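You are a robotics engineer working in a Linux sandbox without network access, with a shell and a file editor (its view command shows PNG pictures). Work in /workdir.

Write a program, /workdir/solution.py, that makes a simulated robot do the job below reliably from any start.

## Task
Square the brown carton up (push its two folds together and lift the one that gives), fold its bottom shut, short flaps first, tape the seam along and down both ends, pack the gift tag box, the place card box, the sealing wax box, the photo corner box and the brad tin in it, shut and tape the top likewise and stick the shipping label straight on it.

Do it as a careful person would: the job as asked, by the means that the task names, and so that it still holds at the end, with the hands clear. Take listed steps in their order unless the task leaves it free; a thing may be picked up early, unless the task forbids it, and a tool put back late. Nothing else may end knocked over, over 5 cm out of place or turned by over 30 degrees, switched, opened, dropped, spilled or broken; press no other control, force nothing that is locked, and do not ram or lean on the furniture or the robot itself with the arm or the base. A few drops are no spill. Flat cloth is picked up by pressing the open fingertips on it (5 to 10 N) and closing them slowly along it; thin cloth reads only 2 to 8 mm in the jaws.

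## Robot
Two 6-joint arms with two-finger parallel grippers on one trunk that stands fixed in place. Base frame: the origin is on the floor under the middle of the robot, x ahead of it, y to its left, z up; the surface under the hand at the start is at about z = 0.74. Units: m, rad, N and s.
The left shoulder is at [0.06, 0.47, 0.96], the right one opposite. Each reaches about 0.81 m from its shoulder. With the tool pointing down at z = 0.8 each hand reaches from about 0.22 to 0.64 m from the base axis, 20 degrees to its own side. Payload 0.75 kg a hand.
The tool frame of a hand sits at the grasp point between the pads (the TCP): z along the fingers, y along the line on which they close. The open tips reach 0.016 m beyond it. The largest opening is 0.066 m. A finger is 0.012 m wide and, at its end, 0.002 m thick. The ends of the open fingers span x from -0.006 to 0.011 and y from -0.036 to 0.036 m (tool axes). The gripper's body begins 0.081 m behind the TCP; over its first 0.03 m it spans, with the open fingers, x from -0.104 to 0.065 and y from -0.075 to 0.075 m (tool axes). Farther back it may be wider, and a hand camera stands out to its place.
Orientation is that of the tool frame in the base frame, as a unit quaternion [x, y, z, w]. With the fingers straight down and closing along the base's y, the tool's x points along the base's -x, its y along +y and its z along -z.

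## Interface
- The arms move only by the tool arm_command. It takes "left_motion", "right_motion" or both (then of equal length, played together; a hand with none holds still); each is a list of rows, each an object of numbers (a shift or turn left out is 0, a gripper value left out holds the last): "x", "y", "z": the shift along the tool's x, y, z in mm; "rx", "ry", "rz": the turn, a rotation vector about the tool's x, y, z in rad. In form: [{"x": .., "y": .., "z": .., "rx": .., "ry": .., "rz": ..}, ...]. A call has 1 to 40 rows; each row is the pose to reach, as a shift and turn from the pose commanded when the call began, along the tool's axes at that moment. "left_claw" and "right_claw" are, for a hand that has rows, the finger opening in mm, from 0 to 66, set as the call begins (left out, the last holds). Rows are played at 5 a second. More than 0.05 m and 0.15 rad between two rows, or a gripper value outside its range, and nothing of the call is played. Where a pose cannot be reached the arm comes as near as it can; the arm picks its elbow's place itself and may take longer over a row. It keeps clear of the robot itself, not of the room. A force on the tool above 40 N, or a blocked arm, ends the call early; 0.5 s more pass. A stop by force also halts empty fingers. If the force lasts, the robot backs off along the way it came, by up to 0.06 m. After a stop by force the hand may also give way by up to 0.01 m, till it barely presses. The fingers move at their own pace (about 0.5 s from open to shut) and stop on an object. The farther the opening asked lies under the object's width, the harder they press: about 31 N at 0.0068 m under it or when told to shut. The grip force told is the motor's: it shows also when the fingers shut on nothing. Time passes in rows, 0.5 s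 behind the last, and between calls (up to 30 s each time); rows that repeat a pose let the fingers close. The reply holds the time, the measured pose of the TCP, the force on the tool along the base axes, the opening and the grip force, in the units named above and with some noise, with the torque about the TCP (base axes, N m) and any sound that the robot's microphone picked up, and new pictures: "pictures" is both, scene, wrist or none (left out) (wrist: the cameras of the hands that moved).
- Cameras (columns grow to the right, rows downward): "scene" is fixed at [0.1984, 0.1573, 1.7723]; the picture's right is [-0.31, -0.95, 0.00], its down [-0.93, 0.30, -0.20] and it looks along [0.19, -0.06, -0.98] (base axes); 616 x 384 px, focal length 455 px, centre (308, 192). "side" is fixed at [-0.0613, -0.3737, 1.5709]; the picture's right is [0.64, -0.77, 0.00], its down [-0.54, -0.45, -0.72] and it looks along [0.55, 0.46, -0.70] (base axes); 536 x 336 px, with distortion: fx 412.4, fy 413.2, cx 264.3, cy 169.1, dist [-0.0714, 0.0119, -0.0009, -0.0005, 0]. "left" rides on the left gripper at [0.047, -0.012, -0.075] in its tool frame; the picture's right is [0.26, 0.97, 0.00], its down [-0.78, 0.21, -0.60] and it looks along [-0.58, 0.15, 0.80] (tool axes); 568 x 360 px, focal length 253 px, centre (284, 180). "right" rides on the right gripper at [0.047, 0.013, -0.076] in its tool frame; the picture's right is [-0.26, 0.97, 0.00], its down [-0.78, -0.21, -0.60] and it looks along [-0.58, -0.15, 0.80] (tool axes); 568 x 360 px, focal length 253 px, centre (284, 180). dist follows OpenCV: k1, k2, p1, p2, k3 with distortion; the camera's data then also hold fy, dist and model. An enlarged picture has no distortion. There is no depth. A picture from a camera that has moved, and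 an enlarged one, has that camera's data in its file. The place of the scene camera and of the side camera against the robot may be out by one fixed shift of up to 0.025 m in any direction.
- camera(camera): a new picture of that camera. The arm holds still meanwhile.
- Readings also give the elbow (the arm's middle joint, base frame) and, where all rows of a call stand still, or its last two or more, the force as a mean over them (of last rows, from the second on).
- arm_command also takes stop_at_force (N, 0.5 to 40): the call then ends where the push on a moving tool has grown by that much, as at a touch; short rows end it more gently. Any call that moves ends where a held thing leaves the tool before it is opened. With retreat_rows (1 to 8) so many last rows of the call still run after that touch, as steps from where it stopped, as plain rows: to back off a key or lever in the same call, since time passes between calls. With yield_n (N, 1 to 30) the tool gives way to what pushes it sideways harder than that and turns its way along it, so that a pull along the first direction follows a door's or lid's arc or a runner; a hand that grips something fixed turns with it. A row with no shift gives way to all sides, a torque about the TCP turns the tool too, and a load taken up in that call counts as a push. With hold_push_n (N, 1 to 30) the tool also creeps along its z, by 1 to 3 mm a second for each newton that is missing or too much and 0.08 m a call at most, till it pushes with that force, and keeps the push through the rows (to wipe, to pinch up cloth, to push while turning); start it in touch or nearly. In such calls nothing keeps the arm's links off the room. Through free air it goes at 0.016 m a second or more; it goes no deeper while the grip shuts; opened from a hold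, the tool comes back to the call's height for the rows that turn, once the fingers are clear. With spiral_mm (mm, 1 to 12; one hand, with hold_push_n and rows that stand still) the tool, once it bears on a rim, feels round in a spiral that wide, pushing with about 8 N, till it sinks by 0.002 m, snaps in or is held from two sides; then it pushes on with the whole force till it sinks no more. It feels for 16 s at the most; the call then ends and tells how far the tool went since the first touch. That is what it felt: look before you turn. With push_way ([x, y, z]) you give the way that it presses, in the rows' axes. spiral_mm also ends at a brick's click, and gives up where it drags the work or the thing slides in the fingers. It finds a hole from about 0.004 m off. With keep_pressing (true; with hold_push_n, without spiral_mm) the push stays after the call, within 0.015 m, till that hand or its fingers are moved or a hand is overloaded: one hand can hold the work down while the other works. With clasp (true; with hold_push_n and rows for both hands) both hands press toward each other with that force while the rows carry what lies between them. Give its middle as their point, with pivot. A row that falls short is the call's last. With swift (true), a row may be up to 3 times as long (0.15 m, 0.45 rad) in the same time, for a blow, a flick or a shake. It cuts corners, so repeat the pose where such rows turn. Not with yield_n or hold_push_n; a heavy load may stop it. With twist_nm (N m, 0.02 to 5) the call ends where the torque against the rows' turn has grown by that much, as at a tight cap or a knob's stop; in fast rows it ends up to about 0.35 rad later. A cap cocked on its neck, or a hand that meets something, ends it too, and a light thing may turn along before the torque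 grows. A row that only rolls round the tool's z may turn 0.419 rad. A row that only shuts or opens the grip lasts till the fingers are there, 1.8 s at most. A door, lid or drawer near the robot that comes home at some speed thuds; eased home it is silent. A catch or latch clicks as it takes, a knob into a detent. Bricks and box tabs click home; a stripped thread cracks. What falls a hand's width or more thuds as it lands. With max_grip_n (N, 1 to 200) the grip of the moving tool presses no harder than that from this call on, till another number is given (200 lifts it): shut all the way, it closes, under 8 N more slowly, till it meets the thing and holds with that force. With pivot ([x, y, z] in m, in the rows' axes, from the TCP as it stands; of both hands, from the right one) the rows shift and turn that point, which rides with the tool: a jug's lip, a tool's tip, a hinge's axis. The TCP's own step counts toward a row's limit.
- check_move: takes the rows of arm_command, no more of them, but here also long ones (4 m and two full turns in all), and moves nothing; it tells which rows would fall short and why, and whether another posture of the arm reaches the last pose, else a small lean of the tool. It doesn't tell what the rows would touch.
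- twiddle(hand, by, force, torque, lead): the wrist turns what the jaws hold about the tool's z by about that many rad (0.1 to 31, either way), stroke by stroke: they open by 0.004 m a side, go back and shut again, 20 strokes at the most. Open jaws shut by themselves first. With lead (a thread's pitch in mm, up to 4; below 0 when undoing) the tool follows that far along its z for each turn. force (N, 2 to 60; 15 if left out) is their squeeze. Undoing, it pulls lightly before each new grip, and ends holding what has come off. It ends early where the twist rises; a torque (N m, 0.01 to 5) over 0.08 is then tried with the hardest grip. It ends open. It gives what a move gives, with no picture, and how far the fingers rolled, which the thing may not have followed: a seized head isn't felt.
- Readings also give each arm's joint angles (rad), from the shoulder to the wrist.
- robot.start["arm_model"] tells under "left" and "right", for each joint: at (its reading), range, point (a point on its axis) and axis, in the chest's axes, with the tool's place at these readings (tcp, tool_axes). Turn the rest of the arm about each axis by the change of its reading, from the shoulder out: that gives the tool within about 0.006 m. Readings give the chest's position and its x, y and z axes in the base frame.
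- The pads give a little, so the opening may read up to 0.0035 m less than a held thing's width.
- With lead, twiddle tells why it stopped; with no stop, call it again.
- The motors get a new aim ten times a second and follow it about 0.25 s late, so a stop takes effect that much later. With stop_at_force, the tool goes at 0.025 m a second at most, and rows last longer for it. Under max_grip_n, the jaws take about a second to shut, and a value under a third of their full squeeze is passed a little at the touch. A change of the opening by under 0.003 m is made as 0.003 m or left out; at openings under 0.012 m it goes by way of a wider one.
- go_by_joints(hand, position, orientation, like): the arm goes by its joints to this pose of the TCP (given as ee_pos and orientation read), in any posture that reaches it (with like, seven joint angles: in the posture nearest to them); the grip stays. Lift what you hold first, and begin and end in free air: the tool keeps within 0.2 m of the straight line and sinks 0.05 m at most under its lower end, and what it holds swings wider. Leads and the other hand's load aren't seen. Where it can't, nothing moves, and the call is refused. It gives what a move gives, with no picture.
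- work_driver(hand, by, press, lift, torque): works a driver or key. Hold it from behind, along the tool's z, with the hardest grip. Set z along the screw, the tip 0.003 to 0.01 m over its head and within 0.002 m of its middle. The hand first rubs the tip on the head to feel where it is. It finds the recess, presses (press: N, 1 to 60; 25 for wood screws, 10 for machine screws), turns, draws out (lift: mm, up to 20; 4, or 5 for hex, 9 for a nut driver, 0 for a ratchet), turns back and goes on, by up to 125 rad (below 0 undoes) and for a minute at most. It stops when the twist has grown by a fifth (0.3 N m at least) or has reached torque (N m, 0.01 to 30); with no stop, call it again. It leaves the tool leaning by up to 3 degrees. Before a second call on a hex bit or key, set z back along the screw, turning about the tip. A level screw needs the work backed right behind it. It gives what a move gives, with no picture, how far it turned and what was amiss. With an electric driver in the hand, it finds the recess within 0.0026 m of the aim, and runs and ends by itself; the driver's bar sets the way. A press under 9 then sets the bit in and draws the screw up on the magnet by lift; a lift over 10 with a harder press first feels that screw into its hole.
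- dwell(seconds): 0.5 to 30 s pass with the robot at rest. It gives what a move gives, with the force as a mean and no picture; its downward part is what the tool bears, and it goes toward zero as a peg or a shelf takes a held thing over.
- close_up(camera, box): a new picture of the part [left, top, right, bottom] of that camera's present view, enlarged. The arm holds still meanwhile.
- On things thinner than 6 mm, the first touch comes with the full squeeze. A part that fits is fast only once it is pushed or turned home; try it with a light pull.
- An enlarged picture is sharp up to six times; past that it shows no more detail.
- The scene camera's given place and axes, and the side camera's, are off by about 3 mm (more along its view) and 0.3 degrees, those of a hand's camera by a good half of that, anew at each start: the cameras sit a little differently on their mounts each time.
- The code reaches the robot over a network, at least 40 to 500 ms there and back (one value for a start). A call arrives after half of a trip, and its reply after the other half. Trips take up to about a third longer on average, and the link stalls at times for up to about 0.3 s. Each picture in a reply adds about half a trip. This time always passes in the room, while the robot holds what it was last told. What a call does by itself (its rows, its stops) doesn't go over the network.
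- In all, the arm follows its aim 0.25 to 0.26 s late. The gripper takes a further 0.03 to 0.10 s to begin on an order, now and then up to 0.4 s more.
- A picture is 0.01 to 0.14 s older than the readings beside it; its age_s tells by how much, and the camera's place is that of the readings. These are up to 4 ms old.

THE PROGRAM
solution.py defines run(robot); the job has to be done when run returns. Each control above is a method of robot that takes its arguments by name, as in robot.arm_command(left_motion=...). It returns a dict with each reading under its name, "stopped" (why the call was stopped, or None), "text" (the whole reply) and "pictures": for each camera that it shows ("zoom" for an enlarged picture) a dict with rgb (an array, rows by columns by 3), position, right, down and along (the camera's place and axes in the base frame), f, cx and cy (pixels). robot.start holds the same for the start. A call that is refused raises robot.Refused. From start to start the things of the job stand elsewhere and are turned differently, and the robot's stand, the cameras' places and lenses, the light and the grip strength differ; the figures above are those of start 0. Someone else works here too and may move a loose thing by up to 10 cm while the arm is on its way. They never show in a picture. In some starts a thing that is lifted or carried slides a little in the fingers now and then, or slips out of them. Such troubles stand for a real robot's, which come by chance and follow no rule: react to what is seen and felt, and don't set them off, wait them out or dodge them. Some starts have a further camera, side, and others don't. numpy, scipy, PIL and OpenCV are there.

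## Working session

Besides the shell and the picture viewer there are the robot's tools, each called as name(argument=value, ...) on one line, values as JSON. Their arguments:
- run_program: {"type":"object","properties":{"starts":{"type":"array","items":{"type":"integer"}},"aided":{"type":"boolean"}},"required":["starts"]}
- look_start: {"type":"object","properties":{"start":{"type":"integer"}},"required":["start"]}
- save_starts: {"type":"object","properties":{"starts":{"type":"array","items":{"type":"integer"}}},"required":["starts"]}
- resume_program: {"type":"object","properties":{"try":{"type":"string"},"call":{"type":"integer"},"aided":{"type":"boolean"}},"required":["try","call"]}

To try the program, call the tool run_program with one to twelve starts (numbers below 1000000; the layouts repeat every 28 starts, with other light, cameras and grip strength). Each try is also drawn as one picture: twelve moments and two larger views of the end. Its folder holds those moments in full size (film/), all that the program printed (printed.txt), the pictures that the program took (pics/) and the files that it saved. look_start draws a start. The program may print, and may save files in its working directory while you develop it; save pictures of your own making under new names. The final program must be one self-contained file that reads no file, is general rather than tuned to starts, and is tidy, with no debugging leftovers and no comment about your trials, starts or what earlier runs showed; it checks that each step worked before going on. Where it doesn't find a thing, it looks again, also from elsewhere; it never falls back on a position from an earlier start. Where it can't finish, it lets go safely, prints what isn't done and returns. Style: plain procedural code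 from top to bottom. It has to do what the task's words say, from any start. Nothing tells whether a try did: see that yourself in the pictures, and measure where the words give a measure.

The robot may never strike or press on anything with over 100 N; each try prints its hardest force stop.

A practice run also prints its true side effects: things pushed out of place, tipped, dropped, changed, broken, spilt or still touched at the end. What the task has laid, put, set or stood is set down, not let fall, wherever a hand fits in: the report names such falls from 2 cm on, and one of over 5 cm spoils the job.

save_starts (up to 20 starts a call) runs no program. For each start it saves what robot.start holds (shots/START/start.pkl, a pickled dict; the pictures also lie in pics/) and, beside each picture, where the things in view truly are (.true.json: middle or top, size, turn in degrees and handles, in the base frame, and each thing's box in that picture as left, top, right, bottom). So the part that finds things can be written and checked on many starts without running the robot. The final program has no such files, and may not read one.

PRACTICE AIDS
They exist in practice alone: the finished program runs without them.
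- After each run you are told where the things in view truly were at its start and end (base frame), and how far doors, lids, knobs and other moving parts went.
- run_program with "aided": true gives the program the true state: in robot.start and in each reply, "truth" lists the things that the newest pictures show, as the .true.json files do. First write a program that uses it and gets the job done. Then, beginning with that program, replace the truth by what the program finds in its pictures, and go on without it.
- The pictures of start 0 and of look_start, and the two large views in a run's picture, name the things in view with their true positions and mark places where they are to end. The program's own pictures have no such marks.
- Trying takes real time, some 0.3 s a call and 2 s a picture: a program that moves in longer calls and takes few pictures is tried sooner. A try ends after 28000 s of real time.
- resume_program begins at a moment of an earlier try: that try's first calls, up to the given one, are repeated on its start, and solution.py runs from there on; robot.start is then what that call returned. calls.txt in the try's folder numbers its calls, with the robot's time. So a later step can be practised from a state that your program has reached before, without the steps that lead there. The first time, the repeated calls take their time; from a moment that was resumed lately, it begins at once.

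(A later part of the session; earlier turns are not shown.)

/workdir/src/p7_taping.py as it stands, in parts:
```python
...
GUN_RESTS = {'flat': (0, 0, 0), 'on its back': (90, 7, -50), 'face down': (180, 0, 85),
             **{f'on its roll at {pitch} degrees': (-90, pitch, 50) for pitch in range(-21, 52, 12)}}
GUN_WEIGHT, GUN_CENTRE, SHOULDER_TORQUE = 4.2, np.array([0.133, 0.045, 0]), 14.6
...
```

run_program(starts=[120,121,122,123,125,127,129,132,133,134,135,136], aided=true)

```text
start 120: the program ran to its end; ended at 1325 s after 680 calls; force stops 1, the hardest at 40 N; side effects: none; picture: runs/181_start120/film.png
truly, at the start (base frame, m): brown carton middle [0.48, 0.19, 0.742], turned -90.0 degrees; gift tag box middle [0.57, 0.49, 0.759], turned -93.0 degrees; brown carton inside top [0.438, 0.19, 0.818], turned -90.0 degrees; place card box middle [0.57, 0.4, 0.76], turned -87.0 degrees; sealing wax box middle [0.435, 0.49, 0.757], turned -87.0 degrees; photo corner box middle [0.46, 0.4, 0.758], turned -93.0 degrees; brad tin middle [0.38, 0.4, 0.756], turned -90.0 degrees; shipping label middle [0.464, -0.325, 0.815], turned -90.0 degrees; brown carton back bottom flap middle [0.394, 0.04, 0.751], turned to 0.0 degrees (shut 90.0, open 0.0); brown carton back wall middle [0.48, 0.04, 0.751], turned to 178.0 degrees (shut 90.0, open 0.0); brown carton front bottom flap middle [0.394, 0.19, 0.742], turned to 0.0 degrees (shut 90.0, open 0.0); order tray middle [0.485, 0.445, 0.745], turned -90.0 degrees; brown carton left bottom flap middle [0.398, 0.225, 0.748], turned to 0.0 degrees (shut 90.0, open 0.0); blue tape gun middle [0.496, -0.164, 0.769], turned 0.0 degrees; brown carton back top flap middle [0.567, 0.04,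 0.751], turned to 0.0 degrees (shut 90.0, open 0.0); brown carton left wall middle [0.48, 0.225, 0.748], turned to 2.0 degrees (shut 90.0, open 0.0)
truly, at the end (base frame, m): brown carton middle [0.291, 0.11, 0.864], turned -87.0 degrees; gift tag box middle [0.57, 0.49, 0.759], turned -93.0 degrees; brown carton inside top [0.368, 0.114, 0.906], turned -87.0 degrees; place card box middle [0.57, 0.4, 0.76], turned -87.0 degrees; sealing wax box middle [0.435, 0.49, 0.757], turned -87.0 degrees; photo corner box middle [0.46, 0.4, 0.758], turned -93.0 degrees; brad tin middle [0.38, 0.4, 0.756], turned -90.0 degrees; shipping label middle [0.429, -0.35, 0.815], turned -57.0 degrees
truly, parts that move: brown carton back bottom flap turns from 90 (shut) to 0 (open) degrees: 0 at the start, -1.5 to 90.4 on the way, 44.9 at the end; brown carton back wall turns from 90 (shut) to 0 (open) degrees: 178 at the start, 55.6 to 178 on the way, 92.6 at the end; brown carton front bottom flap turns from 90 (shut) to 0 (open) degrees: 0 at the start, -1.3 to 90.4 on the way, 44.3 at the end; brown carton left bottom flap turns from 90 (shut) to 0 (open) degrees: 0 at the start, 0 to 162.7 on the way, 95 at the end; brown carton back top flap turns from 90 (shut) to 0 (open) degrees: 0 at the start, 0 to 2.1 on the way, 0.7 at the end; brown carton left wall turns from 90 (shut) to 0 (open) degrees: 2 at the start, 2 to 124.4 on the way, 87.4 at the end; brown carton front top flap turns from 90 (shut) to 0 (open) degrees: 0 at the start, -0.5 to 1.1 on the way, 0.4 at the end; brown carton left top flap turns from 90 (shut) to 0 (open) degrees: 0 at the start, 0 to 0 on the way, -0 at the end
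DROPS ['C433', 'D135', 'C256']

start 121: the program ran to its end; ended at 1301 s after 661 calls; force stops 0; side effects: order tape gun was dropped, not set down; picture: runs/181_start121/film.png
truly, at the start (base frame, m): brown carton middle [0.45, 0.024, 0.742], turned -93.0 degrees; gift tag box middle [0.578, 0.337, 0.759], turned -92.0 degrees; brown carton inside top [0.408, 0.027, 0.818], turned -93.0 degrees; place card box middle [0.579, 0.247, 0.76], turned -86.0 degrees; sealing wax box middle [0.443, 0.334, 0.757], turned -86.0 degrees; photo corner box middle [0.469, 0.245, 0.758], turned -92.0 degrees; brad tin middle [0.389, 0.243, 0.756], turned -89.0 degrees; shipping label middle [0.456, -0.488, 0.815], turned -110.0 degrees; order tray middle [0.493, 0.29, 0.745], turned -89.0 degrees; brown carton left bottom flap middle [0.37, 0.064, 0.748], turned to 0.0 degrees (shut 90.0, open 0.0); brown carton left wall middle [0.452, 0.06, 0.748], turned to 2.0 degrees (shut 90.0, open 0.0); brown carton back bottom flap middle [0.356, -0.12, 0.751], turned to 0.0 degrees (shut 90.0, open 0.0); brown carton front bottom flap middle [0.364, 0.029, 0.742], turned to 0.0 degrees (shut 90.0, open 0.0); brown carton left top flap middle [0.535, 0.055, 0.748], turned to 0.0 degrees (shut 90.0, open 0.0); brown carton back wall middle [0.442, -0.125, 0.751], turned to 178.0 degrees (shut 90.0, open 0.0); brown carton front top flap middle [0.536, 0.02, 0.742], turned to 0.0 degrees (shut 90.0, open 0.0)
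truly, at the end (base frame, m): brown carton middle [0.312, -0.036, 0.864], turned -88.0 degrees; gift tag box middle [0.578, 0.337, 0.759], turned -92.0 degrees; brown carton inside top [0.388, -0.033, 0.906], turned -88.0 degrees; place card box middle [0.579, 0.247, 0.76], turned -86.0 degrees; sealing wax box middle [0.443, 0.334, 0.757], turned -86.0 degrees; photo corner box middle [0.469, 0.245, 0.758], turned -92.0 degrees; brad tin middle [0.389, 0.243, 0.756], turned -89.0 degrees; shipping label middle [0.427, -0.521, 0.815], turned -70.0 degrees; label feeder middle [0.451, -0.512, 0.777], turned -70.0 degrees
truly, parts that move: brown carton left bottom flap turns from 90 (shut) to 0 (open) degrees: 0 at the start, 0 to 164.9 on the way, 97 at the end; brown carton left wall turns from 90 (shut) to 0 (open) degrees: 2 at the start, 2 to 124.3 on the way, 87.4 at the end; brown carton back bottom flap turns from 90 (shut) to 0 (open) degrees: 0 at the start, -1.5 to 90.2 on the way, 44.4 at the end; brown carton front bottom flap turns from 90 (shut) to 0 (open) degrees: 0 at the start, -1.4 to 90.5 on the way, 44.7 at the end; brown carton left top flap turns from 90 (shut) to 0 (open) degrees: 0 at the start, 0 to 0 on the way, 0 at the end; brown carton back wall turns from 90 (shut) to 0 (open) degrees: 178 at the start, 55.7 to 178 on the way, 92.6 at the end; brown carton front top flap turns from 90 (shut) to 0 (open) degrees: 0 at the start, 0 to 1.1 on the way, 0.6 at the end; brown carton back top flap turns from 90 (shut) to 0 (open) degrees: 0 at the start, 0 to 1.4 on the way, 0.7 at the end
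DROPS ['C74', 'D421', 'C381']

start 122: the program ran to its end; ended at 1152 s after 570 calls; force stops 0; side effects: none; picture: runs/181_start122/film.png
truly, at the start (base frame, m): brown carton middle [0.494, 0.116, 0.742], turned -87.0 degrees; gift tag box middle [0.609, 0.429, 0.759], turned -90.0 degrees; brown carton inside top [0.452, 0.114, 0.818], turned -87.0 degrees; place card box middle [0.615, 0.339, 0.76], turned -84.0 degrees; sealing wax box middle [0.475, 0.421, 0.757], turned -84.0 degrees; photo corner box middle [0.505, 0.333, 0.758], turned -90.0 degrees; brad tin middle [0.425, 0.328, 0.756], turned -87.0 degrees; shipping label middle [0.566, -0.38, 0.815], turned -105.0 degrees; brown carton back bottom flap middle [0.415, -0.038, 0.751], turned to 0.0 degrees (shut 90.0, open 0.0); brown carton front bottom flap middle [0.408, 0.112, 0.742], turned to 0.0 degrees (shut 90.0, open 0.0); brown carton back wall middle [0.501, -0.034, 0.751], turned to 178.0 degrees (shut 90.0, open 0.0); brown carton left bottom flap middle [0.411, 0.147, 0.748], turned to 0.0 degrees (shut 90.0, open 0.0); brown carton left wall middle [0.493, 0.151, 0.748], turned to 2.0 degrees (shut 90.0, open 0.0); blue tape gun middle [0.506, -0.221, 0.769], turned 3.0 degrees; order tray middle [0.527, 0.379, 0.745], turned -87.0 degrees; brown carton back top flap middle [0.587, -0.03, 0.751], turned to 0.0 degrees (shut 90.0, open 0.0)
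truly, at the end (base frame, m): brown carton middle [0.33, 0.05, 0.864], turned -88.0 degrees; gift tag box middle [0.609, 0.429, 0.759], turned -90.0 degrees; brown carton inside top [0.407, 0.052, 0.906], turned -88.0 degrees; place card box middle [0.615, 0.339, 0.76], turned -84.0 degrees; sealing wax box middle [0.475, 0.421, 0.757], turned -84.0 degrees; photo corner box middle [0.505, 0.333, 0.758], turned -90.0 degrees; brad tin middle [0.425, 0.328, 0.756], turned -87.0 degrees; shipping label middle [0.566, -0.38, 0.815], turned -105.0 degrees
truly, parts that move: brown carton back bottom flap turns from 90 (shut) to 0 (open) degrees: 0 at the start, -1.5 to 90.5 on the way, 45.4 at the end; brown carton front bottom flap turns from 90 (shut) to 0 (open) degrees: 0 at the start, -1.4 to 90.5 on the way, 45.4 at the end; brown carton back wall turns from 90 (shut) to 0 (open) degrees: 178 at the start, 56.1 to 178 on the way, 92.6 at the end; brown carton left bottom flap turns from 90 (shut) to 0 (open) degrees: 0 at the start, 0 to 165.6 on the way, 96.7 at the end; brown carton left wall turns from 90 (shut) to 0 (open) degrees: 2 at the start, 2 to 123.9 on the way, 87.4 at the end; brown carton back top flap turns from 90 (shut) to 0 (open) degrees: 0 at the start, 0 to 1.4 on the way, 1 at the end; brown carton front top flap turns from 90 (shut) to 0 (open) degrees: 0 at the start, 0 to 1.2 on the way, 0.4 at the end; brown carton left top flap turns from 90 (shut) to 0 (open) degrees: 0 at the start, 0 to 0.7 on the way, 0.7 at the end
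DROPS ['D115', 'A403']

start 123: the program ran to its end; ended at 1178 s after 626 calls; force stops 0; side effects: gift napkin was pushed out of place; order tape gun was dropped, not set down; picture: runs/181_start123/film.png
truly, at the start (base frame, m): brown carton middle [0.43, 0.09, 0.742], turned -90.0 degrees; gift tag box middle [0.304, 0.262, 0.759], turned 87.0 degrees; brown carton inside top [0.388, 0.09, 0.818], turned -90.0 degrees; place card box middle [0.304, 0.352, 0.76], turned 93.0 degrees; sealing wax box middle [0.439, 0.262, 0.757], turned 93.0 degrees; photo corner box middle [0.414, 0.352, 0.758], turned 87.0 degrees; brad tin middle [0.494, 0.352, 0.756], turned 90.0 degrees; shipping label middle [0.369, -0.461, 0.815], turned -60.0 degrees; brown carton back bottom flap middle [0.344, -0.06, 0.751], turned to 0.0 degrees (shut 90.0, open 0.0); brown carton back wall middle [0.43, -0.06, 0.751], turned to 178.0 degrees (shut 90.0, open 0.0); brown carton front bottom flap middle [0.344, 0.09, 0.742], turned to 0.0 degrees (shut 90.0, open 0.0); brown carton left bottom flap middle [0.348, 0.125, 0.748], turned to 0.0 degrees (shut 90.0, open 0.0); brown carton back top flap middle [0.517, -0.06, 0.751], turned to 0.0 degrees (shut 90.0, open 0.0); brown carton left wall middle [0.43, 0.125, 0.748], turned to 2.0 degrees (shut 90.0, open 0.0); brown carton front top flap middle [0.517, 0.09, 0.742], turned to 0.0 degrees (shut 90.0, open 0.0); order tray middle [0.389, 0.307, 0.745], turned 90.0 degrees
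truly, at the end (base frame, m): brown carton middle [0.312, -0.093, 0.864], turned -41.0 degrees; gift tag box middle [0.304, 0.262, 0.759], turned 87.0 degrees; brown carton inside top [0.362, -0.035, 0.906], turned -41.0 degrees; place card box middle [0.304, 0.352, 0.76], turned 93.0 degrees; sealing wax box middle [0.439, 0.262, 0.757], turned 93.0 degrees; photo corner box middle [0.414, 0.352, 0.758], turned 87.0 degrees; brad tin middle [0.494, 0.352, 0.756], turned 90.0 degrees; shipping label middle [0.369, -0.461, 0.815], turned -60.0 degrees; label feeder middle [0.391, -0.448, 0.777], turned -60.0 degrees
truly, parts that move: brown carton back bottom flap turns from 90 (shut) to 0 (open) degrees: 0 at the start, -1.5 to 90.4 on the way, 44.5 at the end; brown carton back wall turns from 90 (shut) to 0 (open) degrees: 178 at the start, 51 to 178 on the way, 92.6 at the end; brown carton front bottom flap turns from 90 (shut) to 0 (open) degrees: 0 at the start, -1.4 to 90.4 on the way, 44.7 at the end; brown carton left bottom flap turns from 90 (shut) to 0 (open) degrees: 0 at the start, 0 to 159.9 on the way, 93.7 at the end; brown carton back top flap turns from 90 (shut) to 0 (open) degrees: 0 at the start, 0 to 1 on the way, 0.8 at the end; brown carton left wall turns from 90 (shut) to 0 (open) degrees: 2 at the start, 2 to 129 on the way, 87.4 at the end; brown carton front top flap turns from 90 (shut) to 0 (open) degrees: 0 at the start, -0.2 to 2.1 on the way, -0.1 at the end; brown carton left top flap turns from 90 (shut) to 0 (open) degrees: 0 at the start, 0 to 1.3 on the way, 1.1 at the end
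DROPS ['B203', 'C150', 'C158', 'C118']

start 125: the program ran to its end; ended at 1074 s after 632 calls; force stops 0; side effects: none; picture: runs/181_start125/film.png
truly, at the start (base frame, m): brown carton middle [0.48, 0.09, 0.742], turned -90.0 degrees; gift tag box middle [0.57, 0.39, 0.759], turned -93.0 degrees; brown carton inside top [0.438, 0.09, 0.818], turned -90.0 degrees; place card box middle [0.57, 0.3, 0.76], turned -87.0 degrees; sealing wax box middle [0.435, 0.39, 0.757], turned -87.0 degrees; photo corner box middle [0.46, 0.3, 0.758], turned -93.0 degrees; brad tin middle [0.38, 0.3, 0.756], turned -90.0 degrees; shipping label middle [0.464, -0.425, 0.815], turned -90.0 degrees; order tray middle [0.485, 0.345, 0.745], turned -90.0 degrees; brown carton back bottom flap middle [0.394, -0.06, 0.751], turned to 0.0 degrees (shut 90.0, open 0.0); brown carton front bottom flap middle [0.394, 0.09, 0.742], turned to 0.0 degrees (shut 90.0, open 0.0); brown carton left bottom flap middle [0.398, 0.125, 0.748], turned to 0.0 degrees (shut 90.0, open 0.0); brown carton back wall middle [0.481, -0.06, 0.751], turned to 178.0 degrees (shut 90.0, open 0.0); teal t-shirt middle [0.68, 0.573, 0.776], its own corners (two of the hem, then the upper outer ends) [[0.685, 0.494, 0.745], [0.677, 0.566, 0.745], [0.779, 0.623, 0.745], [0.604, 0.518, 0.745]], the middle of its top edge [0.703, 0.657, 0.749], 20% lying open; brown carton left wall middle [0.48, 0.125, 0.748], turned to 2.0 degrees (shut 90.0, open 0.0); washing tub middle [0.69, 0.57, 0.775], turned 0.0 degrees
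truly, at the end (base frame, m): brown carton middle [0.495, 0.051, 0.864], turned 10.0 degrees; gift tag box middle [0.57, 0.39, 0.759], turned -93.0 degrees; brown carton inside top [0.481, 0.127, 0.906], turned 10.0 degrees; place card box middle [0.57, 0.3, 0.76], turned -87.0 degrees; sealing wax box middle [0.435, 0.39, 0.757], turned -87.0 degrees; photo corner box middle [0.46, 0.3, 0.758], turned -93.0 degrees; brad tin middle [0.38, 0.3, 0.756], turned -90.0 degrees; shipping label middle [0.464, -0.425, 0.815], turned -90.0 degrees; label feeder middle [0.49, -0.425, 0.777], turned -90.0 degrees
truly, parts that move: brown carton back bottom flap turns from 90 (shut) to 0 (open) degrees: 0 at the start, -1.5 to 90.5 on the way, 44.5 at the end; brown carton front bottom flap turns from 90 (shut) to 0 (open) degrees: 0 at the start, -1.4 to 90.4 on the way, 45 at the end; brown carton left bottom flap turns from 90 (shut) to 0 (open) degrees: 0 at the start, 0 to 162.5 on the way, 95.2 at the end; brown carton back wall turns from 90 (shut) to 0 (open) degrees: 178 at the start, 55.8 to 178 on the way, 92.6 at the end; brown carton left wall turns from 90 (shut) to 0 (open) degrees: 2 at the start, 2 to 124.2 on the way, 87.4 at the end; brown carton back top flap turns from 90 (shut) to 0 (open) degrees: 0 at the start, 0 to 1.8 on the way, 1.7 at the end; brown carton front top flap turns from 90 (shut) to 0 (open) degrees: 0 at the start, -0.7 to 1 on the way, -0.6 at the end; brown carton left top flap turns from 90 (shut) to 0 (open) degrees: 0 at the start, 0 to 0.3 on the way, 0.3 at the end
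DROPS ['D194', 'C159', 'B81']

start 127: the program ran to its end; ended at 1089 s after 550 calls; force stops 0; side effects: none; picture: runs/181_start127/film.png
truly, at the start (base frame, m): brown carton middle [0.436, 0.148, 0.742], turned -90.0 degrees; gift tag box middle [0.518, 0.432, 0.759], turned -94.0 degrees; brown carton inside top [0.394, 0.148, 0.818], turned -90.0 degrees; place card box middle [0.517, 0.342, 0.76], turned -88.0 degrees; sealing wax box middle [0.383, 0.433, 0.757], turned -88.0 degrees; photo corner box middle [0.407, 0.343, 0.758], turned -94.0 degrees; brad tin middle [0.327, 0.344, 0.756], turned -91.0 degrees; shipping label middle [0.365, -0.387, 0.815], turned -82.0 degrees; brown carton back bottom flap middle [0.35, -0.002, 0.751], turned to 0.0 degrees (shut 90.0, open 0.0); brown carton back wall middle [0.436, -0.002, 0.751], turned to 178.0 degrees (shut 90.0, open 0.0); brown carton front bottom flap middle [0.349, 0.148, 0.742], turned to 0.0 degrees (shut 90.0, open 0.0); order tray middle [0.432, 0.388, 0.745], turned -91.0 degrees; brown carton left bottom flap middle [0.353, 0.183, 0.748], turned to 0.0 degrees (shut 90.0, open 0.0); brown carton back top flap middle [0.522, -0.001, 0.751], turned to 0.0 degrees (shut 90.0, open 0.0); blue tape gun middle [0.413, -0.232, 0.769], turned 2.0 degrees; brown carton left wall middle [0.436, 0.183, 0.748], turned to 2.0 degrees (shut 90.0, open 0.0)
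truly, at the end (base frame, m): brown carton middle [0.263, 0.144, 0.864], turned -86.0 degrees; gift tag box middle [0.518, 0.432, 0.759], turned -94.0 degrees; brown carton inside top [0.34, 0.149, 0.906], turned -86.0 degrees; place card box middle [0.517, 0.342, 0.76], turned -88.0 degrees; sealing wax box middle [0.383, 0.433, 0.757], turned -88.0 degrees; photo corner box middle [0.407, 0.343, 0.758], turned -94.0 degrees; brad tin middle [0.327, 0.344, 0.756], turned -91.0 degrees; shipping label middle [0.365, -0.387, 0.815], turned -82.0 degrees; label feeder middle [0.391, -0.383, 0.777], turned -82.0 degrees
truly, parts that move: brown carton back bottom flap turns from 90 (shut) to 0 (open) degrees: 0 at the start, -1.5 to 90.4 on the way, 45.5 at the end; brown carton back wall turns from 90 (shut) to 0 (open) degrees: 178 at the start, 55.1 to 178 on the way, 92.6 at the end; brown carton front bottom flap turns from 90 (shut) to 0 (open) degrees: 0 at the start, -1.4 to 90.4 on the way, 45.3 at the end; brown carton left bottom flap turns from 90 (shut) to 0 (open) degrees: 0 at the start, 0 to 159 on the way, 94.5 at the end; brown carton back top flap turns from 90 (shut) to 0 (open) degrees: 0 at the start, -0.1 to 2 on the way, 1 at the end; brown carton left wall turns from 90 (shut) to 0 (open) degrees: 2 at the start, 2 to 124.9 on the way, 87.4 at the end; brown carton front top flap turns from 90 (shut) to 0 (open) degrees: 0 at the start, -0.4 to 0.6 on the way, -0 at the end; brown carton left top flap turns from 90 (shut) to 0 (open) degrees: 0 at the start, 0 to 0 on the way, 0 at the end
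DROPS ['B309', 'B162']

start 129: the program ran to its end; ended at 1130 s after 482 calls; force stops 0; side effects: none; picture: runs/181_start129/film.png
truly, at the start (base frame, m): brown carton middle [0.487, 0.052, 0.742], turned -121.0 degrees; gift tag box middle [0.566, 0.382, 0.759], turned -91.0 degrees; brown carton inside top [0.451, 0.074, 0.818], turned -121.0 degrees; place card box middle [0.569, 0.292, 0.76], turned -85.0 degrees; sealing wax box middle [0.431, 0.377, 0.757], turned -85.0 degrees; photo corner box middle [0.459, 0.288, 0.758], turned -91.0 degrees; brad tin middle [0.379, 0.285, 0.756], turned -88.0 degrees; shipping label middle [0.474, -0.436, 0.815], turned -90.0 degrees; order tray middle [0.482, 0.334, 0.745], turned -88.0 degrees; brown carton back bottom flap middle [0.336, -0.032, 0.751], turned to 0.0 degrees (shut 90.0, open 0.0); brown carton right bottom flap middle [0.321, -0.064, 0.744], turned to -0.0 degrees (shut 90.0, open 0.0); brown carton back wall middle [0.41, -0.077, 0.751], turned to 178.0 degrees (shut 90.0, open 0.0); brown carton back top flap middle [0.484, -0.121, 0.751], turned to 0.0 degrees (shut 90.0, open 0.0); brown carton left bottom flap middle [0.434, 0.124, 0.748], turned to 0.0 degrees (shut 90.0, open 0.0); brown carton front bottom flap middle [0.413, 0.096, 0.742], turned to 0.0 degrees (shut 90.0, open 0.0); teal t-shirt middle [0.681, 0.573, 0.776], its own corners (two of the hem, then the upper outer ends) [[0.685, 0.494, 0.745], [0.677, 0.566, 0.745], [0.779, 0.622, 0.745], [0.604, 0.518, 0.745]], the middle of its top edge [0.704, 0.657, 0.749], 20% lying open
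truly, at the end (base frame, m): brown carton middle [0.324, 0.025, 0.864], turned -74.0 degrees; gift tag box middle [0.566, 0.382, 0.759], turned -91.0 degrees; brown carton inside top [0.397, 0.046, 0.906], turned -74.0 degrees; place card box middle [0.569, 0.292, 0.76], turned -85.0 degrees; sealing wax box middle [0.431, 0.377, 0.757], turned -85.0 degrees; photo corner box middle [0.459, 0.288, 0.758], turned -91.0 degrees; brad tin middle [0.379, 0.285, 0.756], turned -88.0 degrees; shipping label middle [0.474, -0.436, 0.815], turned -90.0 degrees; label feeder middle [0.5, -0.436, 0.777], turned -90.0 degrees
truly, parts that move: brown carton back bottom flap turns from 90 (shut) to 0 (open) degrees: 0 at the start, -1.5 to 90.4 on the way, 45.5 at the end; brown carton right bottom flap turns from 90 (shut) to 0 (open) degrees: -0 at the start, -0 to 158.1 on the way, 92.1 at the end; brown carton back wall turns from 90 (shut) to 0 (open) degrees: 178 at the start, 57.8 to 178 on the way, 92.6 at the end; brown carton back top flap turns from 90 (shut) to 0 (open) degrees: 0 at the start, 0 to 1.2 on the way, 0.9 at the end; brown carton left bottom flap turns from 90 (shut) to 0 (open) degrees: 0 at the start, 0 to 164.6 on the way, 94 at the end; brown carton front bottom flap turns from 90 (shut) to 0 (open) degrees: 0 at the start, -1.4 to 90.4 on the way, 45.6 at the end; brown carton left wall turns from 90 (shut) to 0 (open) degrees: 2 at the start, 2 to 122.2 on the way, 87.4 at the end; brown carton front top flap turns from 90 (shut) to 0 (open) degrees: 0 at the start, 0 to 1.9 on the way, 0.7 at the end
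DROPS ['C314', 'A325']

start 132: the program ran to its end; ended at 929 s after 515 calls; force stops 1, the hardest at 40 N; side effects: none; picture: runs/181_start132/film.png
truly, at the start (base frame, m): brown carton middle [0.48, 0.043, 0.742], turned -101.0 degrees; gift tag box middle [0.565, 0.33, 0.759], turned -93.0 degrees; brown carton inside top [0.438, 0.051, 0.818], turned -101.0 degrees; place card box middle [0.565, 0.24, 0.76], turned -87.0 degrees; sealing wax box middle [0.43, 0.33, 0.757], turned -87.0 degrees; photo corner box middle [0.455, 0.24, 0.758], turned -93.0 degrees; brad tin middle [0.375, 0.24, 0.756], turned -90.0 degrees; shipping label middle [0.511, -0.458, 0.815], turned -91.0 degrees; brown carton back bottom flap middle [0.367, -0.088, 0.751], turned to 0.0 degrees (shut 90.0, open 0.0); brown carton back wall middle [0.452, -0.104, 0.751], turned to 178.0 degrees (shut 90.0, open 0.0); brown carton front bottom flap middle [0.395, 0.059, 0.742], turned to 0.0 degrees (shut 90.0, open 0.0); order tray middle [0.48, 0.285, 0.745], turned -90.0 degrees; brown carton left bottom flap middle [0.405, 0.093, 0.748], turned to 0.0 degrees (shut 90.0, open 0.0); brown carton back top flap middle [0.537, -0.12, 0.751], turned to 0.0 degrees (shut 90.0, open 0.0); brown carton left wall middle [0.486, 0.078, 0.748], turned to 2.0 degrees (shut 90.0, open 0.0); brown carton front top flap middle [0.564, 0.027, 0.742], turned to 0.0 degrees (shut 90.0, open 0.0)
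truly, at the end (base frame, m): brown carton middle [0.271, 0.032, 0.864], turned -43.0 degrees; gift tag box middle [0.565, 0.33, 0.759], turned -93.0 degrees; brown carton inside top [0.323, 0.088, 0.906], turned -43.0 degrees; place card box middle [0.565, 0.24, 0.76], turned -87.0 degrees; sealing wax box middle [0.43, 0.33, 0.757], turned -87.0 degrees; photo corner box middle [0.455, 0.24, 0.758], turned -93.0 degrees; brad tin middle [0.375, 0.24, 0.756], turned -90.0 degrees; shipping label middle [0.511, -0.458, 0.815], turned -91.0 degrees; label feeder middle [0.537, -0.458, 0.777], turned -91.0 degrees
truly, parts that move: brown carton back bottom flap turns from 90 (shut) to 0 (open) degrees: 0 at the start, -1.5 to 90.5 on the way, 45.1 at the end; brown carton back wall turns from 90 (shut) to 0 (open) degrees: 178 at the start, 55 to 178 on the way, 92.6 at the end; brown carton front bottom flap turns from 90 (shut) to 0 (open) degrees: 0 at the start, -1.4 to 90.5 on the way, 45 at the end; brown carton left bottom flap turns from 90 (shut) to 0 (open) degrees: 0 at the start, 0 to 148.5 on the way, 88.6 at the end; brown carton back top flap turns from 90 (shut) to 0 (open) degrees: 0 at the start, 0 to 2.1 on the way, 0.3 at the end; brown carton left wall turns from 90 (shut) to 0 (open) degrees: 2 at the start, 2 to 125 on the way, 87.4 at the end; brown carton front top flap turns from 90 (shut) to 0 (open) degrees: 0 at the start, -10.8 to 0.3 on the way, -1.2 at the end; brown carton left top flap turns from 90 (shut) to 0 (open) degrees: 0 at the start, 0 to 1.4 on the way, 1.4 at the end
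DROPS ['A108', 'D216', 'C100', 'BSTUCK']

start 133: the program ran to its end; ended at 1304 s after 801 calls; force stops 1, the hardest at 40 N; side effects: none; picture: runs/181_start133/film.png
truly, at the start (base frame, m): brown carton middle [0.433, 0.187, 0.742], turned -69.0 degrees; gift tag box middle [0.553, 0.482, 0.759], turned -90.0 degrees; brown carton inside top [0.394, 0.172, 0.818], turned -69.0 degrees; place card box middle [0.558, 0.392, 0.76], turned -84.0 degrees; sealing wax box middle [0.419, 0.474, 0.757], turned -84.0 degrees; photo corner box middle [0.449, 0.385, 0.758], turned -90.0 degrees; brad tin middle [0.369, 0.381, 0.756], turned -87.0 degrees; shipping label middle [0.509, -0.352, 0.815], turned -73.0 degrees; brown carton back bottom flap middle [0.407, 0.016, 0.751], turned to 0.0 degrees (shut 90.0, open 0.0); order tray middle [0.471, 0.432, 0.745], turned -87.0 degrees; brown carton front bottom flap middle [0.352, 0.156, 0.742], turned to 0.0 degrees (shut 90.0, open 0.0); brown carton back wall middle [0.487, 0.048, 0.751], turned to 178.0 degrees (shut 90.0, open 0.0); brown carton left bottom flap middle [0.343, 0.19, 0.748], turned to 0.0 degrees (shut 90.0, open 0.0); brown carton left wall middle [0.42, 0.22, 0.748], turned to 2.0 degrees (shut 90.0, open 0.0); brown carton left top flap middle [0.497, 0.25, 0.748], turned to 0.0 degrees (shut 90.0, open 0.0); brown carton front top flap middle [0.513, 0.219, 0.742], turned to 0.0 degrees (shut 90.0, open 0.0)
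truly, at the end (base frame, m): brown carton middle [0.288, 0.097, 0.864], turned -87.0 degrees; gift tag box middle [0.553, 0.482, 0.759], turned -90.0 degrees; brown carton inside top [0.365, 0.101, 0.906], turned -87.0 degrees; place card box middle [0.558, 0.392, 0.76], turned -84.0 degrees; sealing wax box middle [0.419, 0.474, 0.757], turned -84.0 degrees; photo corner box middle [0.449, 0.385, 0.758], turned -90.0 degrees; brad tin middle [0.369, 0.381, 0.756], turned -87.0 degrees; shipping label middle [0.502, -0.358, 0.815], turned -70.0 degrees
truly, parts that move: brown carton back bottom flap turns from 90 (shut) to 0 (open) degrees: 0 at the start, -1.5 to 90.5 on the way, 44.8 at the end; brown carton front bottom flap turns from 90 (shut) to 0 (open) degrees: 0 at the start, -1.4 to 90.5 on the way, 44.7 at the end; brown carton back wall turns from 90 (shut) to 0 (open) degrees: 178 at the start, 55.4 to 178 on the way, 92.6 at the end; brown carton left bottom flap turns from 90 (shut) to 0 (open) degrees: 0 at the start, 0 to 157.2 on the way, 92.8 at the end; brown carton left wall turns from 90 (shut) to 0 (open) degrees: 2 at the start, 2 to 124.6 on the way, 87.4 at the end; brown carton left top flap turns from 90 (shut) to 0 (open) degrees: 0 at the start, 0 to 0.1 on the way, 0.1 at the end; brown carton front top flap turns from 90 (shut) to 0 (open) degrees: 0 at the start, -0.7 to 0.5 on the way, 0.1 at the end; brown carton back top flap turns from 90 (shut) to 0 (open) degrees: 0 at the start, 0 to 2.1 on the way, 0.9 at the end
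DROPS ['B198', 'A47', 'CSTUCK']

start 134: the program ran to its end; ended at 486 s after 294 calls; force stops 0; side effects: none; picture: runs/181_start134/film.png
truly, at the start (base frame, m): brown carton middle [0.429, 0.092, 0.742], turned -93.0 degrees; gift tag box middle [0.52, 0.39, 0.759], turned -93.0 degrees; brown carton inside top [0.387, 0.094, 0.819], turned -93.0 degrees; place card box middle [0.52, 0.3, 0.76], turned -87.0 degrees; sealing wax box middle [0.385, 0.39, 0.757], turned -87.0 degrees; photo corner box middle [0.41, 0.3, 0.758], turned -93.0 degrees; brad tin middle [0.33, 0.3, 0.756], turned -90.0 degrees; shipping label middle [0.399, -0.458, 0.815], turned -75.0 degrees; brown carton back bottom flap middle [0.334, -0.053, 0.751], turned to 0.1 degrees (shut 90.0, open 0.0); brown carton back wall middle [0.421, -0.058, 0.751], turned to 178.0 degrees (shut 90.0, open 0.0); brown carton front bottom flap middle [0.343, 0.097, 0.742], turned to -0.1 degrees (shut 90.0, open 0.0); brown carton right bottom flap middle [0.336, -0.088, 0.744], turned to -0.1 degrees (shut 90.0, open 0.0); brown carton left bottom flap middle [0.349, 0.131, 0.748], turned to 0.1 degrees (shut 90.0, open 0.0); brown carton left wall middle [0.431, 0.127, 0.748], turned to 2.0 degrees (shut 90.0, open 0.0); brown carton back top flap middle [0.507, -0.063, 0.751], turned to 0.1 degrees (shut 90.0, open 0.0); order tray middle [0.435, 0.345, 0.745], turned -90.0 degrees
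truly, at the end (base frame, m): brown carton middle [0.326, -0.073, 0.864], turned -42.0 degrees; gift tag box middle [0.52, 0.39, 0.759], turned -93.0 degrees; brown carton inside top [0.378, -0.016, 0.906], turned -42.0 degrees; place card box middle [0.52, 0.3, 0.76], turned -87.0 degrees; sealing wax box middle [0.385, 0.39, 0.757], turned -87.0 degrees; photo corner box middle [0.41, 0.3, 0.758], turned -93.0 degrees; brad tin middle [0.33, 0.3, 0.756], turned -90.0 degrees; shipping label middle [0.399, -0.458, 0.815], turned -74.0 degrees; label feeder middle [0.424, -0.451, 0.777], turned -74.0 degrees
truly, parts that move: brown carton back bottom flap turns from 90 (shut) to 0 (open) degrees: 0.1 at the start, -1.5 to 90.5 on the way, 44.5 at the end; brown carton back wall turns from 90 (shut) to 0 (open) degrees: 178 at the start, 54.5 to 178 on the way, 92.6 at the end; brown carton front bottom flap turns from 90 (shut) to 0 (open) degrees: -0.1 at the start, -1.4 to 90.4 on the way, 45 at the end; brown carton right bottom flap turns from 90 (shut) to 0 (open) degrees: -0.1 at the start, -0.1 to 162.1 on the way, 95.9 at the end; brown carton left bottom flap turns from 90 (shut) to 0 (open) degrees: 0.1 at the start, 0 to 158.8 on the way, 93 at the end; brown carton left wall turns from 90 (shut) to 0 (open) degrees: 2 at the start, 2 to 125.5 on the way, 87.4 at the end; brown carton back top flap turns from 90 (shut) to 0 (open) degrees: 0.1 at the start, 0.1 to 0.9 on the way, 0.9 at the end; brown carton front top flap turns from 90 (shut) to 0 (open) degrees: -0.1 at the start, -0.1 to 2.4 on the way, 1.1 at the end
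DROPS ['A53', 'CSTUCK']

start 135: the program ran to its end; ended at 1350 s after 689 calls; force stops 0; side effects: none; picture: runs/181_start135/film.png
truly, at the start (base frame, m): gift tag box middle [0.52, 0.39, 0.759], turned -93.0 degrees; brown carton inside top [0.364, 0.079, 0.818], turned -82.0 degrees; place card box middle [0.52, 0.3, 0.76], turned -87.0 degrees; sealing wax box middle [0.385, 0.39, 0.757], turned -87.0 degrees; photo corner box middle [0.41, 0.3, 0.758], turned -93.0 degrees; brad tin middle [0.33, 0.3, 0.756], turned -90.0 degrees; shipping label middle [0.357, -0.417, 0.815], turned -86.0 degrees; order tray middle [0.435, 0.345, 0.745], turned -90.0 degrees; brown carton back bottom flap middle [0.342, -0.076, 0.751], turned to 0.0 degrees (shut 90.0, open 0.0); brown carton front bottom flap middle [0.32, 0.073, 0.742], turned to 0.0 degrees (shut 90.0, open 0.0); brown carton left bottom flap middle [0.319, 0.108, 0.748], turned to 0.0 degrees (shut 90.0, open 0.0); brown carton back wall middle [0.428, -0.063, 0.751], turned to 178.0 degrees (shut 90.0, open 0.0); brown carton left wall middle [0.401, 0.12, 0.748], turned to 2.0 degrees (shut 90.0, open 0.0); teal t-shirt middle [0.631, 0.573, 0.776], its own corners (two of the hem, then the upper outer ends) [[0.635, 0.494, 0.745], [0.627, 0.566, 0.745], [0.729, 0.622, 0.745], [0.554, 0.518, 0.745]], the middle of its top edge [0.654, 0.657, 0.749], 20% lying open; brown carton back top flap middle [0.513, -0.051, 0.751], turned to 0.0 degrees (shut 90.0, open 0.0); washing tub middle [0.64, 0.57, 0.775], turned 0.0 degrees
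truly, at the end (base frame, m): brown carton middle [0.258, 0.098, 0.864], turned -87.0 degrees; gift tag box middle [0.52, 0.39, 0.759], turned -93.0 degrees; brown carton inside top [0.334, 0.102, 0.906], turned -87.0 degrees; place card box middle [0.52, 0.3, 0.76], turned -87.0 degrees; sealing wax box middle [0.385, 0.39, 0.757], turned -87.0 degrees; photo corner box middle [0.41, 0.3, 0.758], turned -93.0 degrees; brad tin middle [0.33, 0.3, 0.756], turned -90.0 degrees; shipping label middle [0.349, -0.416, 0.815], turned -79.0 degrees; label feeder middle [0.374, -0.411, 0.777], turned -79.0 degrees
truly, parts that move: brown carton back bottom flap turns from 90 (shut) to 0 (open) degrees: 0 at the start, -1.5 to 90.5 on the way, 44.9 at the end; brown carton front bottom flap turns from 90 (shut) to 0 (open) degrees: 0 at the start, -1.4 to 90.5 on the way, 44.9 at the end; brown carton left bottom flap turns from 90 (shut) to 0 (open) degrees: 0 at the start, 0 to 172 on the way, 96 at the end; brown carton back wall turns from 90 (shut) to 0 (open) degrees: 178 at the start, 54.2 to 178 on the way, 92.6 at the end; brown carton left wall turns from 90 (shut) to 0 (open) degrees: 2 at the start, 2 to 125.8 on the way, 87.4 at the end; brown carton back top flap turns from 90 (shut) to 0 (open) degrees: 0 at the start, -0.1 to 1.7 on the way, 0.8 at the end; brown carton front top flap turns from 90 (shut) to 0 (open) degrees: 0 at the start, 0 to 1.1 on the way, 0.8 at the end; brown carton left top flap turns from 90 (shut) to 0 (open) degrees: 0 at the start, 0 to 0 on the way, 0 at the end
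DROPS ['C122', 'C391', 'B259']

start 136: the program ran to its end; ended at 1287 s after 660 calls; force stops 0; side effects: none; picture: runs/181_start136/film.png
truly, at the start (base frame, m): gift tag box middle [0.565, 0.387, 0.759], turned -93.0 degrees; brown carton inside top [0.422, 0.115, 0.818], turned -91.0 degrees; place card box middle [0.564, 0.297, 0.76], turned -87.0 degrees; sealing wax box middle [0.43, 0.388, 0.757], turned -87.0 degrees; photo corner box middle [0.454, 0.298, 0.758], turned -93.0 degrees; brad tin middle [0.374, 0.298, 0.756], turned -90.0 degrees; shipping label middle [0.437, -0.438, 0.815], turned -72.0 degrees; brown carton back bottom flap middle [0.375, -0.035, 0.751], turned to 0.0 degrees (shut 90.0, open 0.0); brown carton front bottom flap middle [0.378, 0.115, 0.742], turned to 0.0 degrees (shut 90.0, open 0.0); brown carton back wall middle [0.462, -0.036, 0.751], turned to 178.0 degrees (shut 90.0, open 0.0); brown carton left bottom flap middle [0.382, 0.15, 0.748], turned to 0.0 degrees (shut 90.0, open 0.0); brown carton left wall middle [0.465, 0.149, 0.748], turned to 2.0 degrees (shut 90.0, open 0.0); order tray middle [0.48, 0.343, 0.745], turned -90.0 degrees; brown carton back top flap middle [0.548, -0.037, 0.751], turned to 0.0 degrees (shut 90.0, open 0.0); brown carton front top flap middle [0.55, 0.113, 0.742], turned to 0.0 degrees (shut 90.0, open 0.0); brown carton left top flap middle [0.547, 0.148, 0.748], turned to 0.0 degrees (shut 90.0, open 0.0)
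truly, at the end (base frame, m): brown carton middle [0.243, 0.098, 0.859], turned -87.0 degrees; gift tag box middle [0.565, 0.387, 0.759], turned -93.0 degrees; brown carton inside top [0.318, 0.103, 0.904], turned -87.0 degrees; place card box middle [0.564, 0.297, 0.76], turned -87.0 degrees; sealing wax box middle [0.43, 0.388, 0.757], turned -87.0 degrees; photo corner box middle [0.454, 0.298, 0.758], turned -93.0 degrees; brad tin middle [0.374, 0.298, 0.756], turned -90.0 degrees; shipping label middle [0.437, -0.438, 0.815], turned -72.0 degrees; label feeder middle [0.462, -0.43, 0.777], turned -72.0 degrees
truly, parts that move: brown carton back bottom flap turns from 90 (shut) to 0 (open) degrees: 0 at the start, -1.5 to 90.5 on the way, 44.9 at the end; brown carton front bottom flap turns from 90 (shut) to 0 (open) degrees: 0 at the start, -1.4 to 90.4 on the way, 45 at the end; brown carton back wall turns from 90 (shut) to 0 (open) degrees: 178 at the start, 56.8 to 178 on the way, 92.6 at the end; brown carton left bottom flap turns from 90 (shut) to 0 (open) degrees: 0 at the start, 0 to 161.5 on the way, 94.6 at the end; brown carton left wall turns from 90 (shut) to 0 (open) degrees: 2 at the start, 2 to 123.2 on the way, 87.4 at the end; brown carton back top flap turns from 90 (shut) to 0 (open) degrees: 0 at the start, 0 to 2 on the way, 1.3 at the end; brown carton front top flap turns from 90 (shut) to 0 (open) degrees: 0 at the start, 0 to 1.5 on the way, 1 at the end; brown carton left top flap turns from 90 (shut) to 0 (open) degrees: 0 at the start, 0 to 1 on the way, 1 at the end
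DROPS ['A665', 'B180']
```

```bash
cd /workdir && for s in 121 123; do echo == $s; grep -E "DROP|SLIDE|DRAG|Failed|RESULT|STOP|heard: .*thud" runs/181_start$s/log.txt | sed 's/ degrees//;s/on its roll at /roll/' | cut -c1-105 | tail -22; done; for s in 132 133 134; do echo == $s; grep -E "DROP|SLIDE|DRAG|Failed|RESULT|STOP" runs/181_start$s/log.txt | sed 's/ degrees//;s/on its roll at /roll/' | tac | sed '/DROP/q' | tac | cut -c1-150 | head -12; done
```

```text
== 121
 747 SLIDE face down tip [-0.07 -0.1   1.87] [ 564 -336  113] [ 583 -284  -13]
 810 SLIDE roll-21 tip [0.05 0.4  1.24] [ 509 -299    8] [ 508 -328  -13]
 836 RESULT 1 D True 421
 911 DROP C 0.24 [ 538 -233 1183]
 912 heard: thud, thud
 915 Failed drop2 see_grip Failed the tape gun has left the hand ['see_grip:2683', 'see_grip:1858']
 938 SLIDE face down tip [-0.21 -0.17  1.45] [ 618 -471  133] [ 532 -408   -2]
 966 DRAG face down [ 618 -471  133] [ 602 -342  133]
 986 SLIDE face down tip [-0.07 -0.06  1.98] [ 606 -353  132] [ 544 -332 -177]
1033 SLIDE face down tip [-0.05  0.05  1.88] [ 606 -352  132] [ 531 -317 -176]
1060 DRAG face down [ 606 -352  132] [ 518 -330  132]
1080 SLIDE face down tip [-0.06 -0.01  1.67] [ 521 -337  132] [ 505 -363 -180]
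1105 Failed drop2 tidy_gun Failed a joint of the right arm would come to its end ['tidy_gun:2111', 'handl
1130 SLIDE roll3 tip [-0.    0.21  1.76] [ 510 -407  103] [ 567 -288   10]
1158 DRAG roll3 [ 510 -407  103] [ 509 -317  103]
1178 SLIDE roll51 tip [0.18 0.05 1.83] [ 511 -360  103] [ 534 -336   95]
1209 SLIDE flat  [-0.01  0.05  1.64] [ 511 -321   83] [ 513 -324   90]
1236 DRAG flat [ 511 -321   83] [ 559 -334   83]
1236 SLIDE flat  [0.06 0.05 1.75] [ 561 -331   89] [ 521 -327  103]
1236 SLIDE raising 0.08 [ 561 -331   89]
1236 SLIDE raising 0.08 [ 561 -331   89]
1300 RESULT 2 C True 381
== 123
 651 SLIDE raising -1.00 [ 561 -113 -145]
 679 DRAG flat [ 561 -113 -145] [ 488 -221 -145]
 679 SLIDE flat  [0.25 0.07 1.45] [ 487 -221 -145] [ 483 -210  -12]
 679 SLIDE raising -0.01 [ 487 -221 -145]
 679 SLIDE raising -0.01 [ 487 -221 -145]
 708 Failed drop1 tidy_gun Failed the tape gun has slid in the hand ['tidy_gun:2101', 'pick_gun:1955', 'c
 733 RESULT 1 C True 150
 808 DROP C 0.27 [ 547 -234 1190]
 810 heard: thud
 812 Failed drop2 see_grip Failed the tape gun has left the hand ['see_grip:2683', 'see_grip:1858']
 838 SLIDE face down tip [ 0.   -0.05  2.01] [ 474 -258  124] [ 550 -336    9]
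 892 SLIDE face down tip [0.05 0.05 1.52] [ 474 -257  124] [ 488 -221   19]
 950 SLIDE roll-21 tip [0.05 0.21 1.59] [ 479 -230   14] [ 492 -222   18]
 975 RESULT 2 C True 158
1050 DROP C 0.44 [ 562 -229 1198]
1052 heard: thud, thud
1054 Failed drop3 see_grip Failed the tape gun has left the hand ['see_grip:2683', 'see_grip:1858']
1080 SLIDE roll-21 tip [0.05 0.06 2.46] [ 581 -334   90] [ 595 -482   32]
1106 SLIDE flat  [0.05 0.05 2.39] [ 585 -479   34] [ 579 -340   46]
1106 SLIDE raising 0.20 [ 585 -479   34]
1106 SLIDE raising 0.20 [ 585 -479   34]
1178 RESULT 3 C True 118
== 132
 871 DROP B 0.55 [ 455 -170 1157]
 875 Failed drop3 see_grip Failed the tape gun has left the hand ['see_grip:2683', 'see_grip:1858']
 879 Failed drop3 tidy_gun Failed the right hand cannot reach [ 0.77 -0.38  0.98] ['tidy_gun:2089', 'look_for_gun:1920', 'search_gun:1906', 'look_down
 879 Failed drop3 tidy_gun Failed the right hand cannot reach [ 0.77 -0.37  0.98] ['tidy_gun:2089', 'look_for_gun:1920', 'search_gun:1906', 'look_down
 879 Failed drop3 tidy_gun Failed the right hand cannot reach [ 0.77 -0.38  0.98] ['tidy_gun:2089', 'look_for_gun:1920', 'search_gun:1906', 'look_down
 879 Failed drop3 tidy_gun Failed the right hand cannot reach [ 0.77 -0.37  0.98] ['tidy_gun:2089', 'look_for_gun:1920', 'search_gun:1906', 'look_down
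 879 Failed drop3 tidy_gun Failed the right hand cannot reach [ 0.77 -0.38  0.98] ['tidy_gun:2089', 'look_for_gun:1920', 'search_gun:1906', 'look_down
 879 Failed drop3 tidy_gun Failed the right hand cannot reach [ 0.77 -0.38  0.98] ['tidy_gun:2089', 'look_for_gun:1920', 'search_gun:1906', 'look_down
 879 RESULT 3 B None 0
== 133
 684 DROP C 0.85 [ 578 -152 1133]
 688 Failed drop2 see_grip Failed the tape gun has left the hand ['see_grip:2683', 'see_grip:1858']
 712 SLIDE flat  [-1.23 -0.27  1.66] [ 791 -250  141] [ 555 -145    4]
 712 SLIDE raising -1.00 [ 791 -250  141]
 738 SLIDE flat  [-1.22 -0.26  1.66] [ 789 -248  141] [ 555 -145    3]
 738 SLIDE raising -1.00 [ 789 -248  141]
 764 DRAG flat [ 789 -248  141] [ 724 -255  141]
 764 SLIDE flat  [-1.16 -0.06  1.66] [ 774 -234  154] [ 555 -145    4]
 764 SLIDE raising -1.00 [ 774 -234  154]
 788 DRAG flat [ 774 -234  154] [ 710 -243  154]
 807 SLIDE roll51 tip [-0.58 -0.28  1.66] [ 701 -256   96] [ 555 -145    3]
 807 SLIDE roll51  [-0.58  0.05  1.82] [ 701 -256   96] [ 555 -145    4]
== 134
 424 DROP C 0.23 [ 533 -231 1183]
 428 Failed drop1 see_grip Failed the tape gun has left the hand ['see_grip:2683', 'see_grip:1858']
 432 Failed drop1 tidy_gun Failed the right hand cannot reach [ 0.78 -0.37  0.98] ['tidy_gun:2089', 'look_for_gun:1920', 'search_gun:1906', 'look_down
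 432 Failed drop1 tidy_gun Failed the right hand cannot reach [ 0.78 -0.38  0.98] ['tidy_gun:2089', 'look_for_gun:1920', 'search_gun:1906', 'look_down
 432 Failed drop1 tidy_gun Failed the right hand cannot reach [ 0.77 -0.38  0.98] ['tidy_gun:2089', 'look_for_gun:1920', 'search_gun:1906', 'look_down
 432 Failed drop1 tidy_gun Failed the right hand cannot reach [ 0.78 -0.38  0.98] ['tidy_gun:2089', 'look_for_gun:1920', 'search_gun:1906', 'look_down
 432 Failed drop1 tidy_gun Failed the right hand cannot reach [ 0.82 -0.4   0.98] ['tidy_gun:2089', 'look_for_gun:1920', 'search_gun:1906', 'look_down
 432 Failed drop1 tidy_gun Failed the right hand cannot reach [ 0.8  -0.39  0.98] ['tidy_gun:2089', 'look_for_gun:1920', 'search_gun:1906', 'look_down
 432 RESULT 1 C None 0
```

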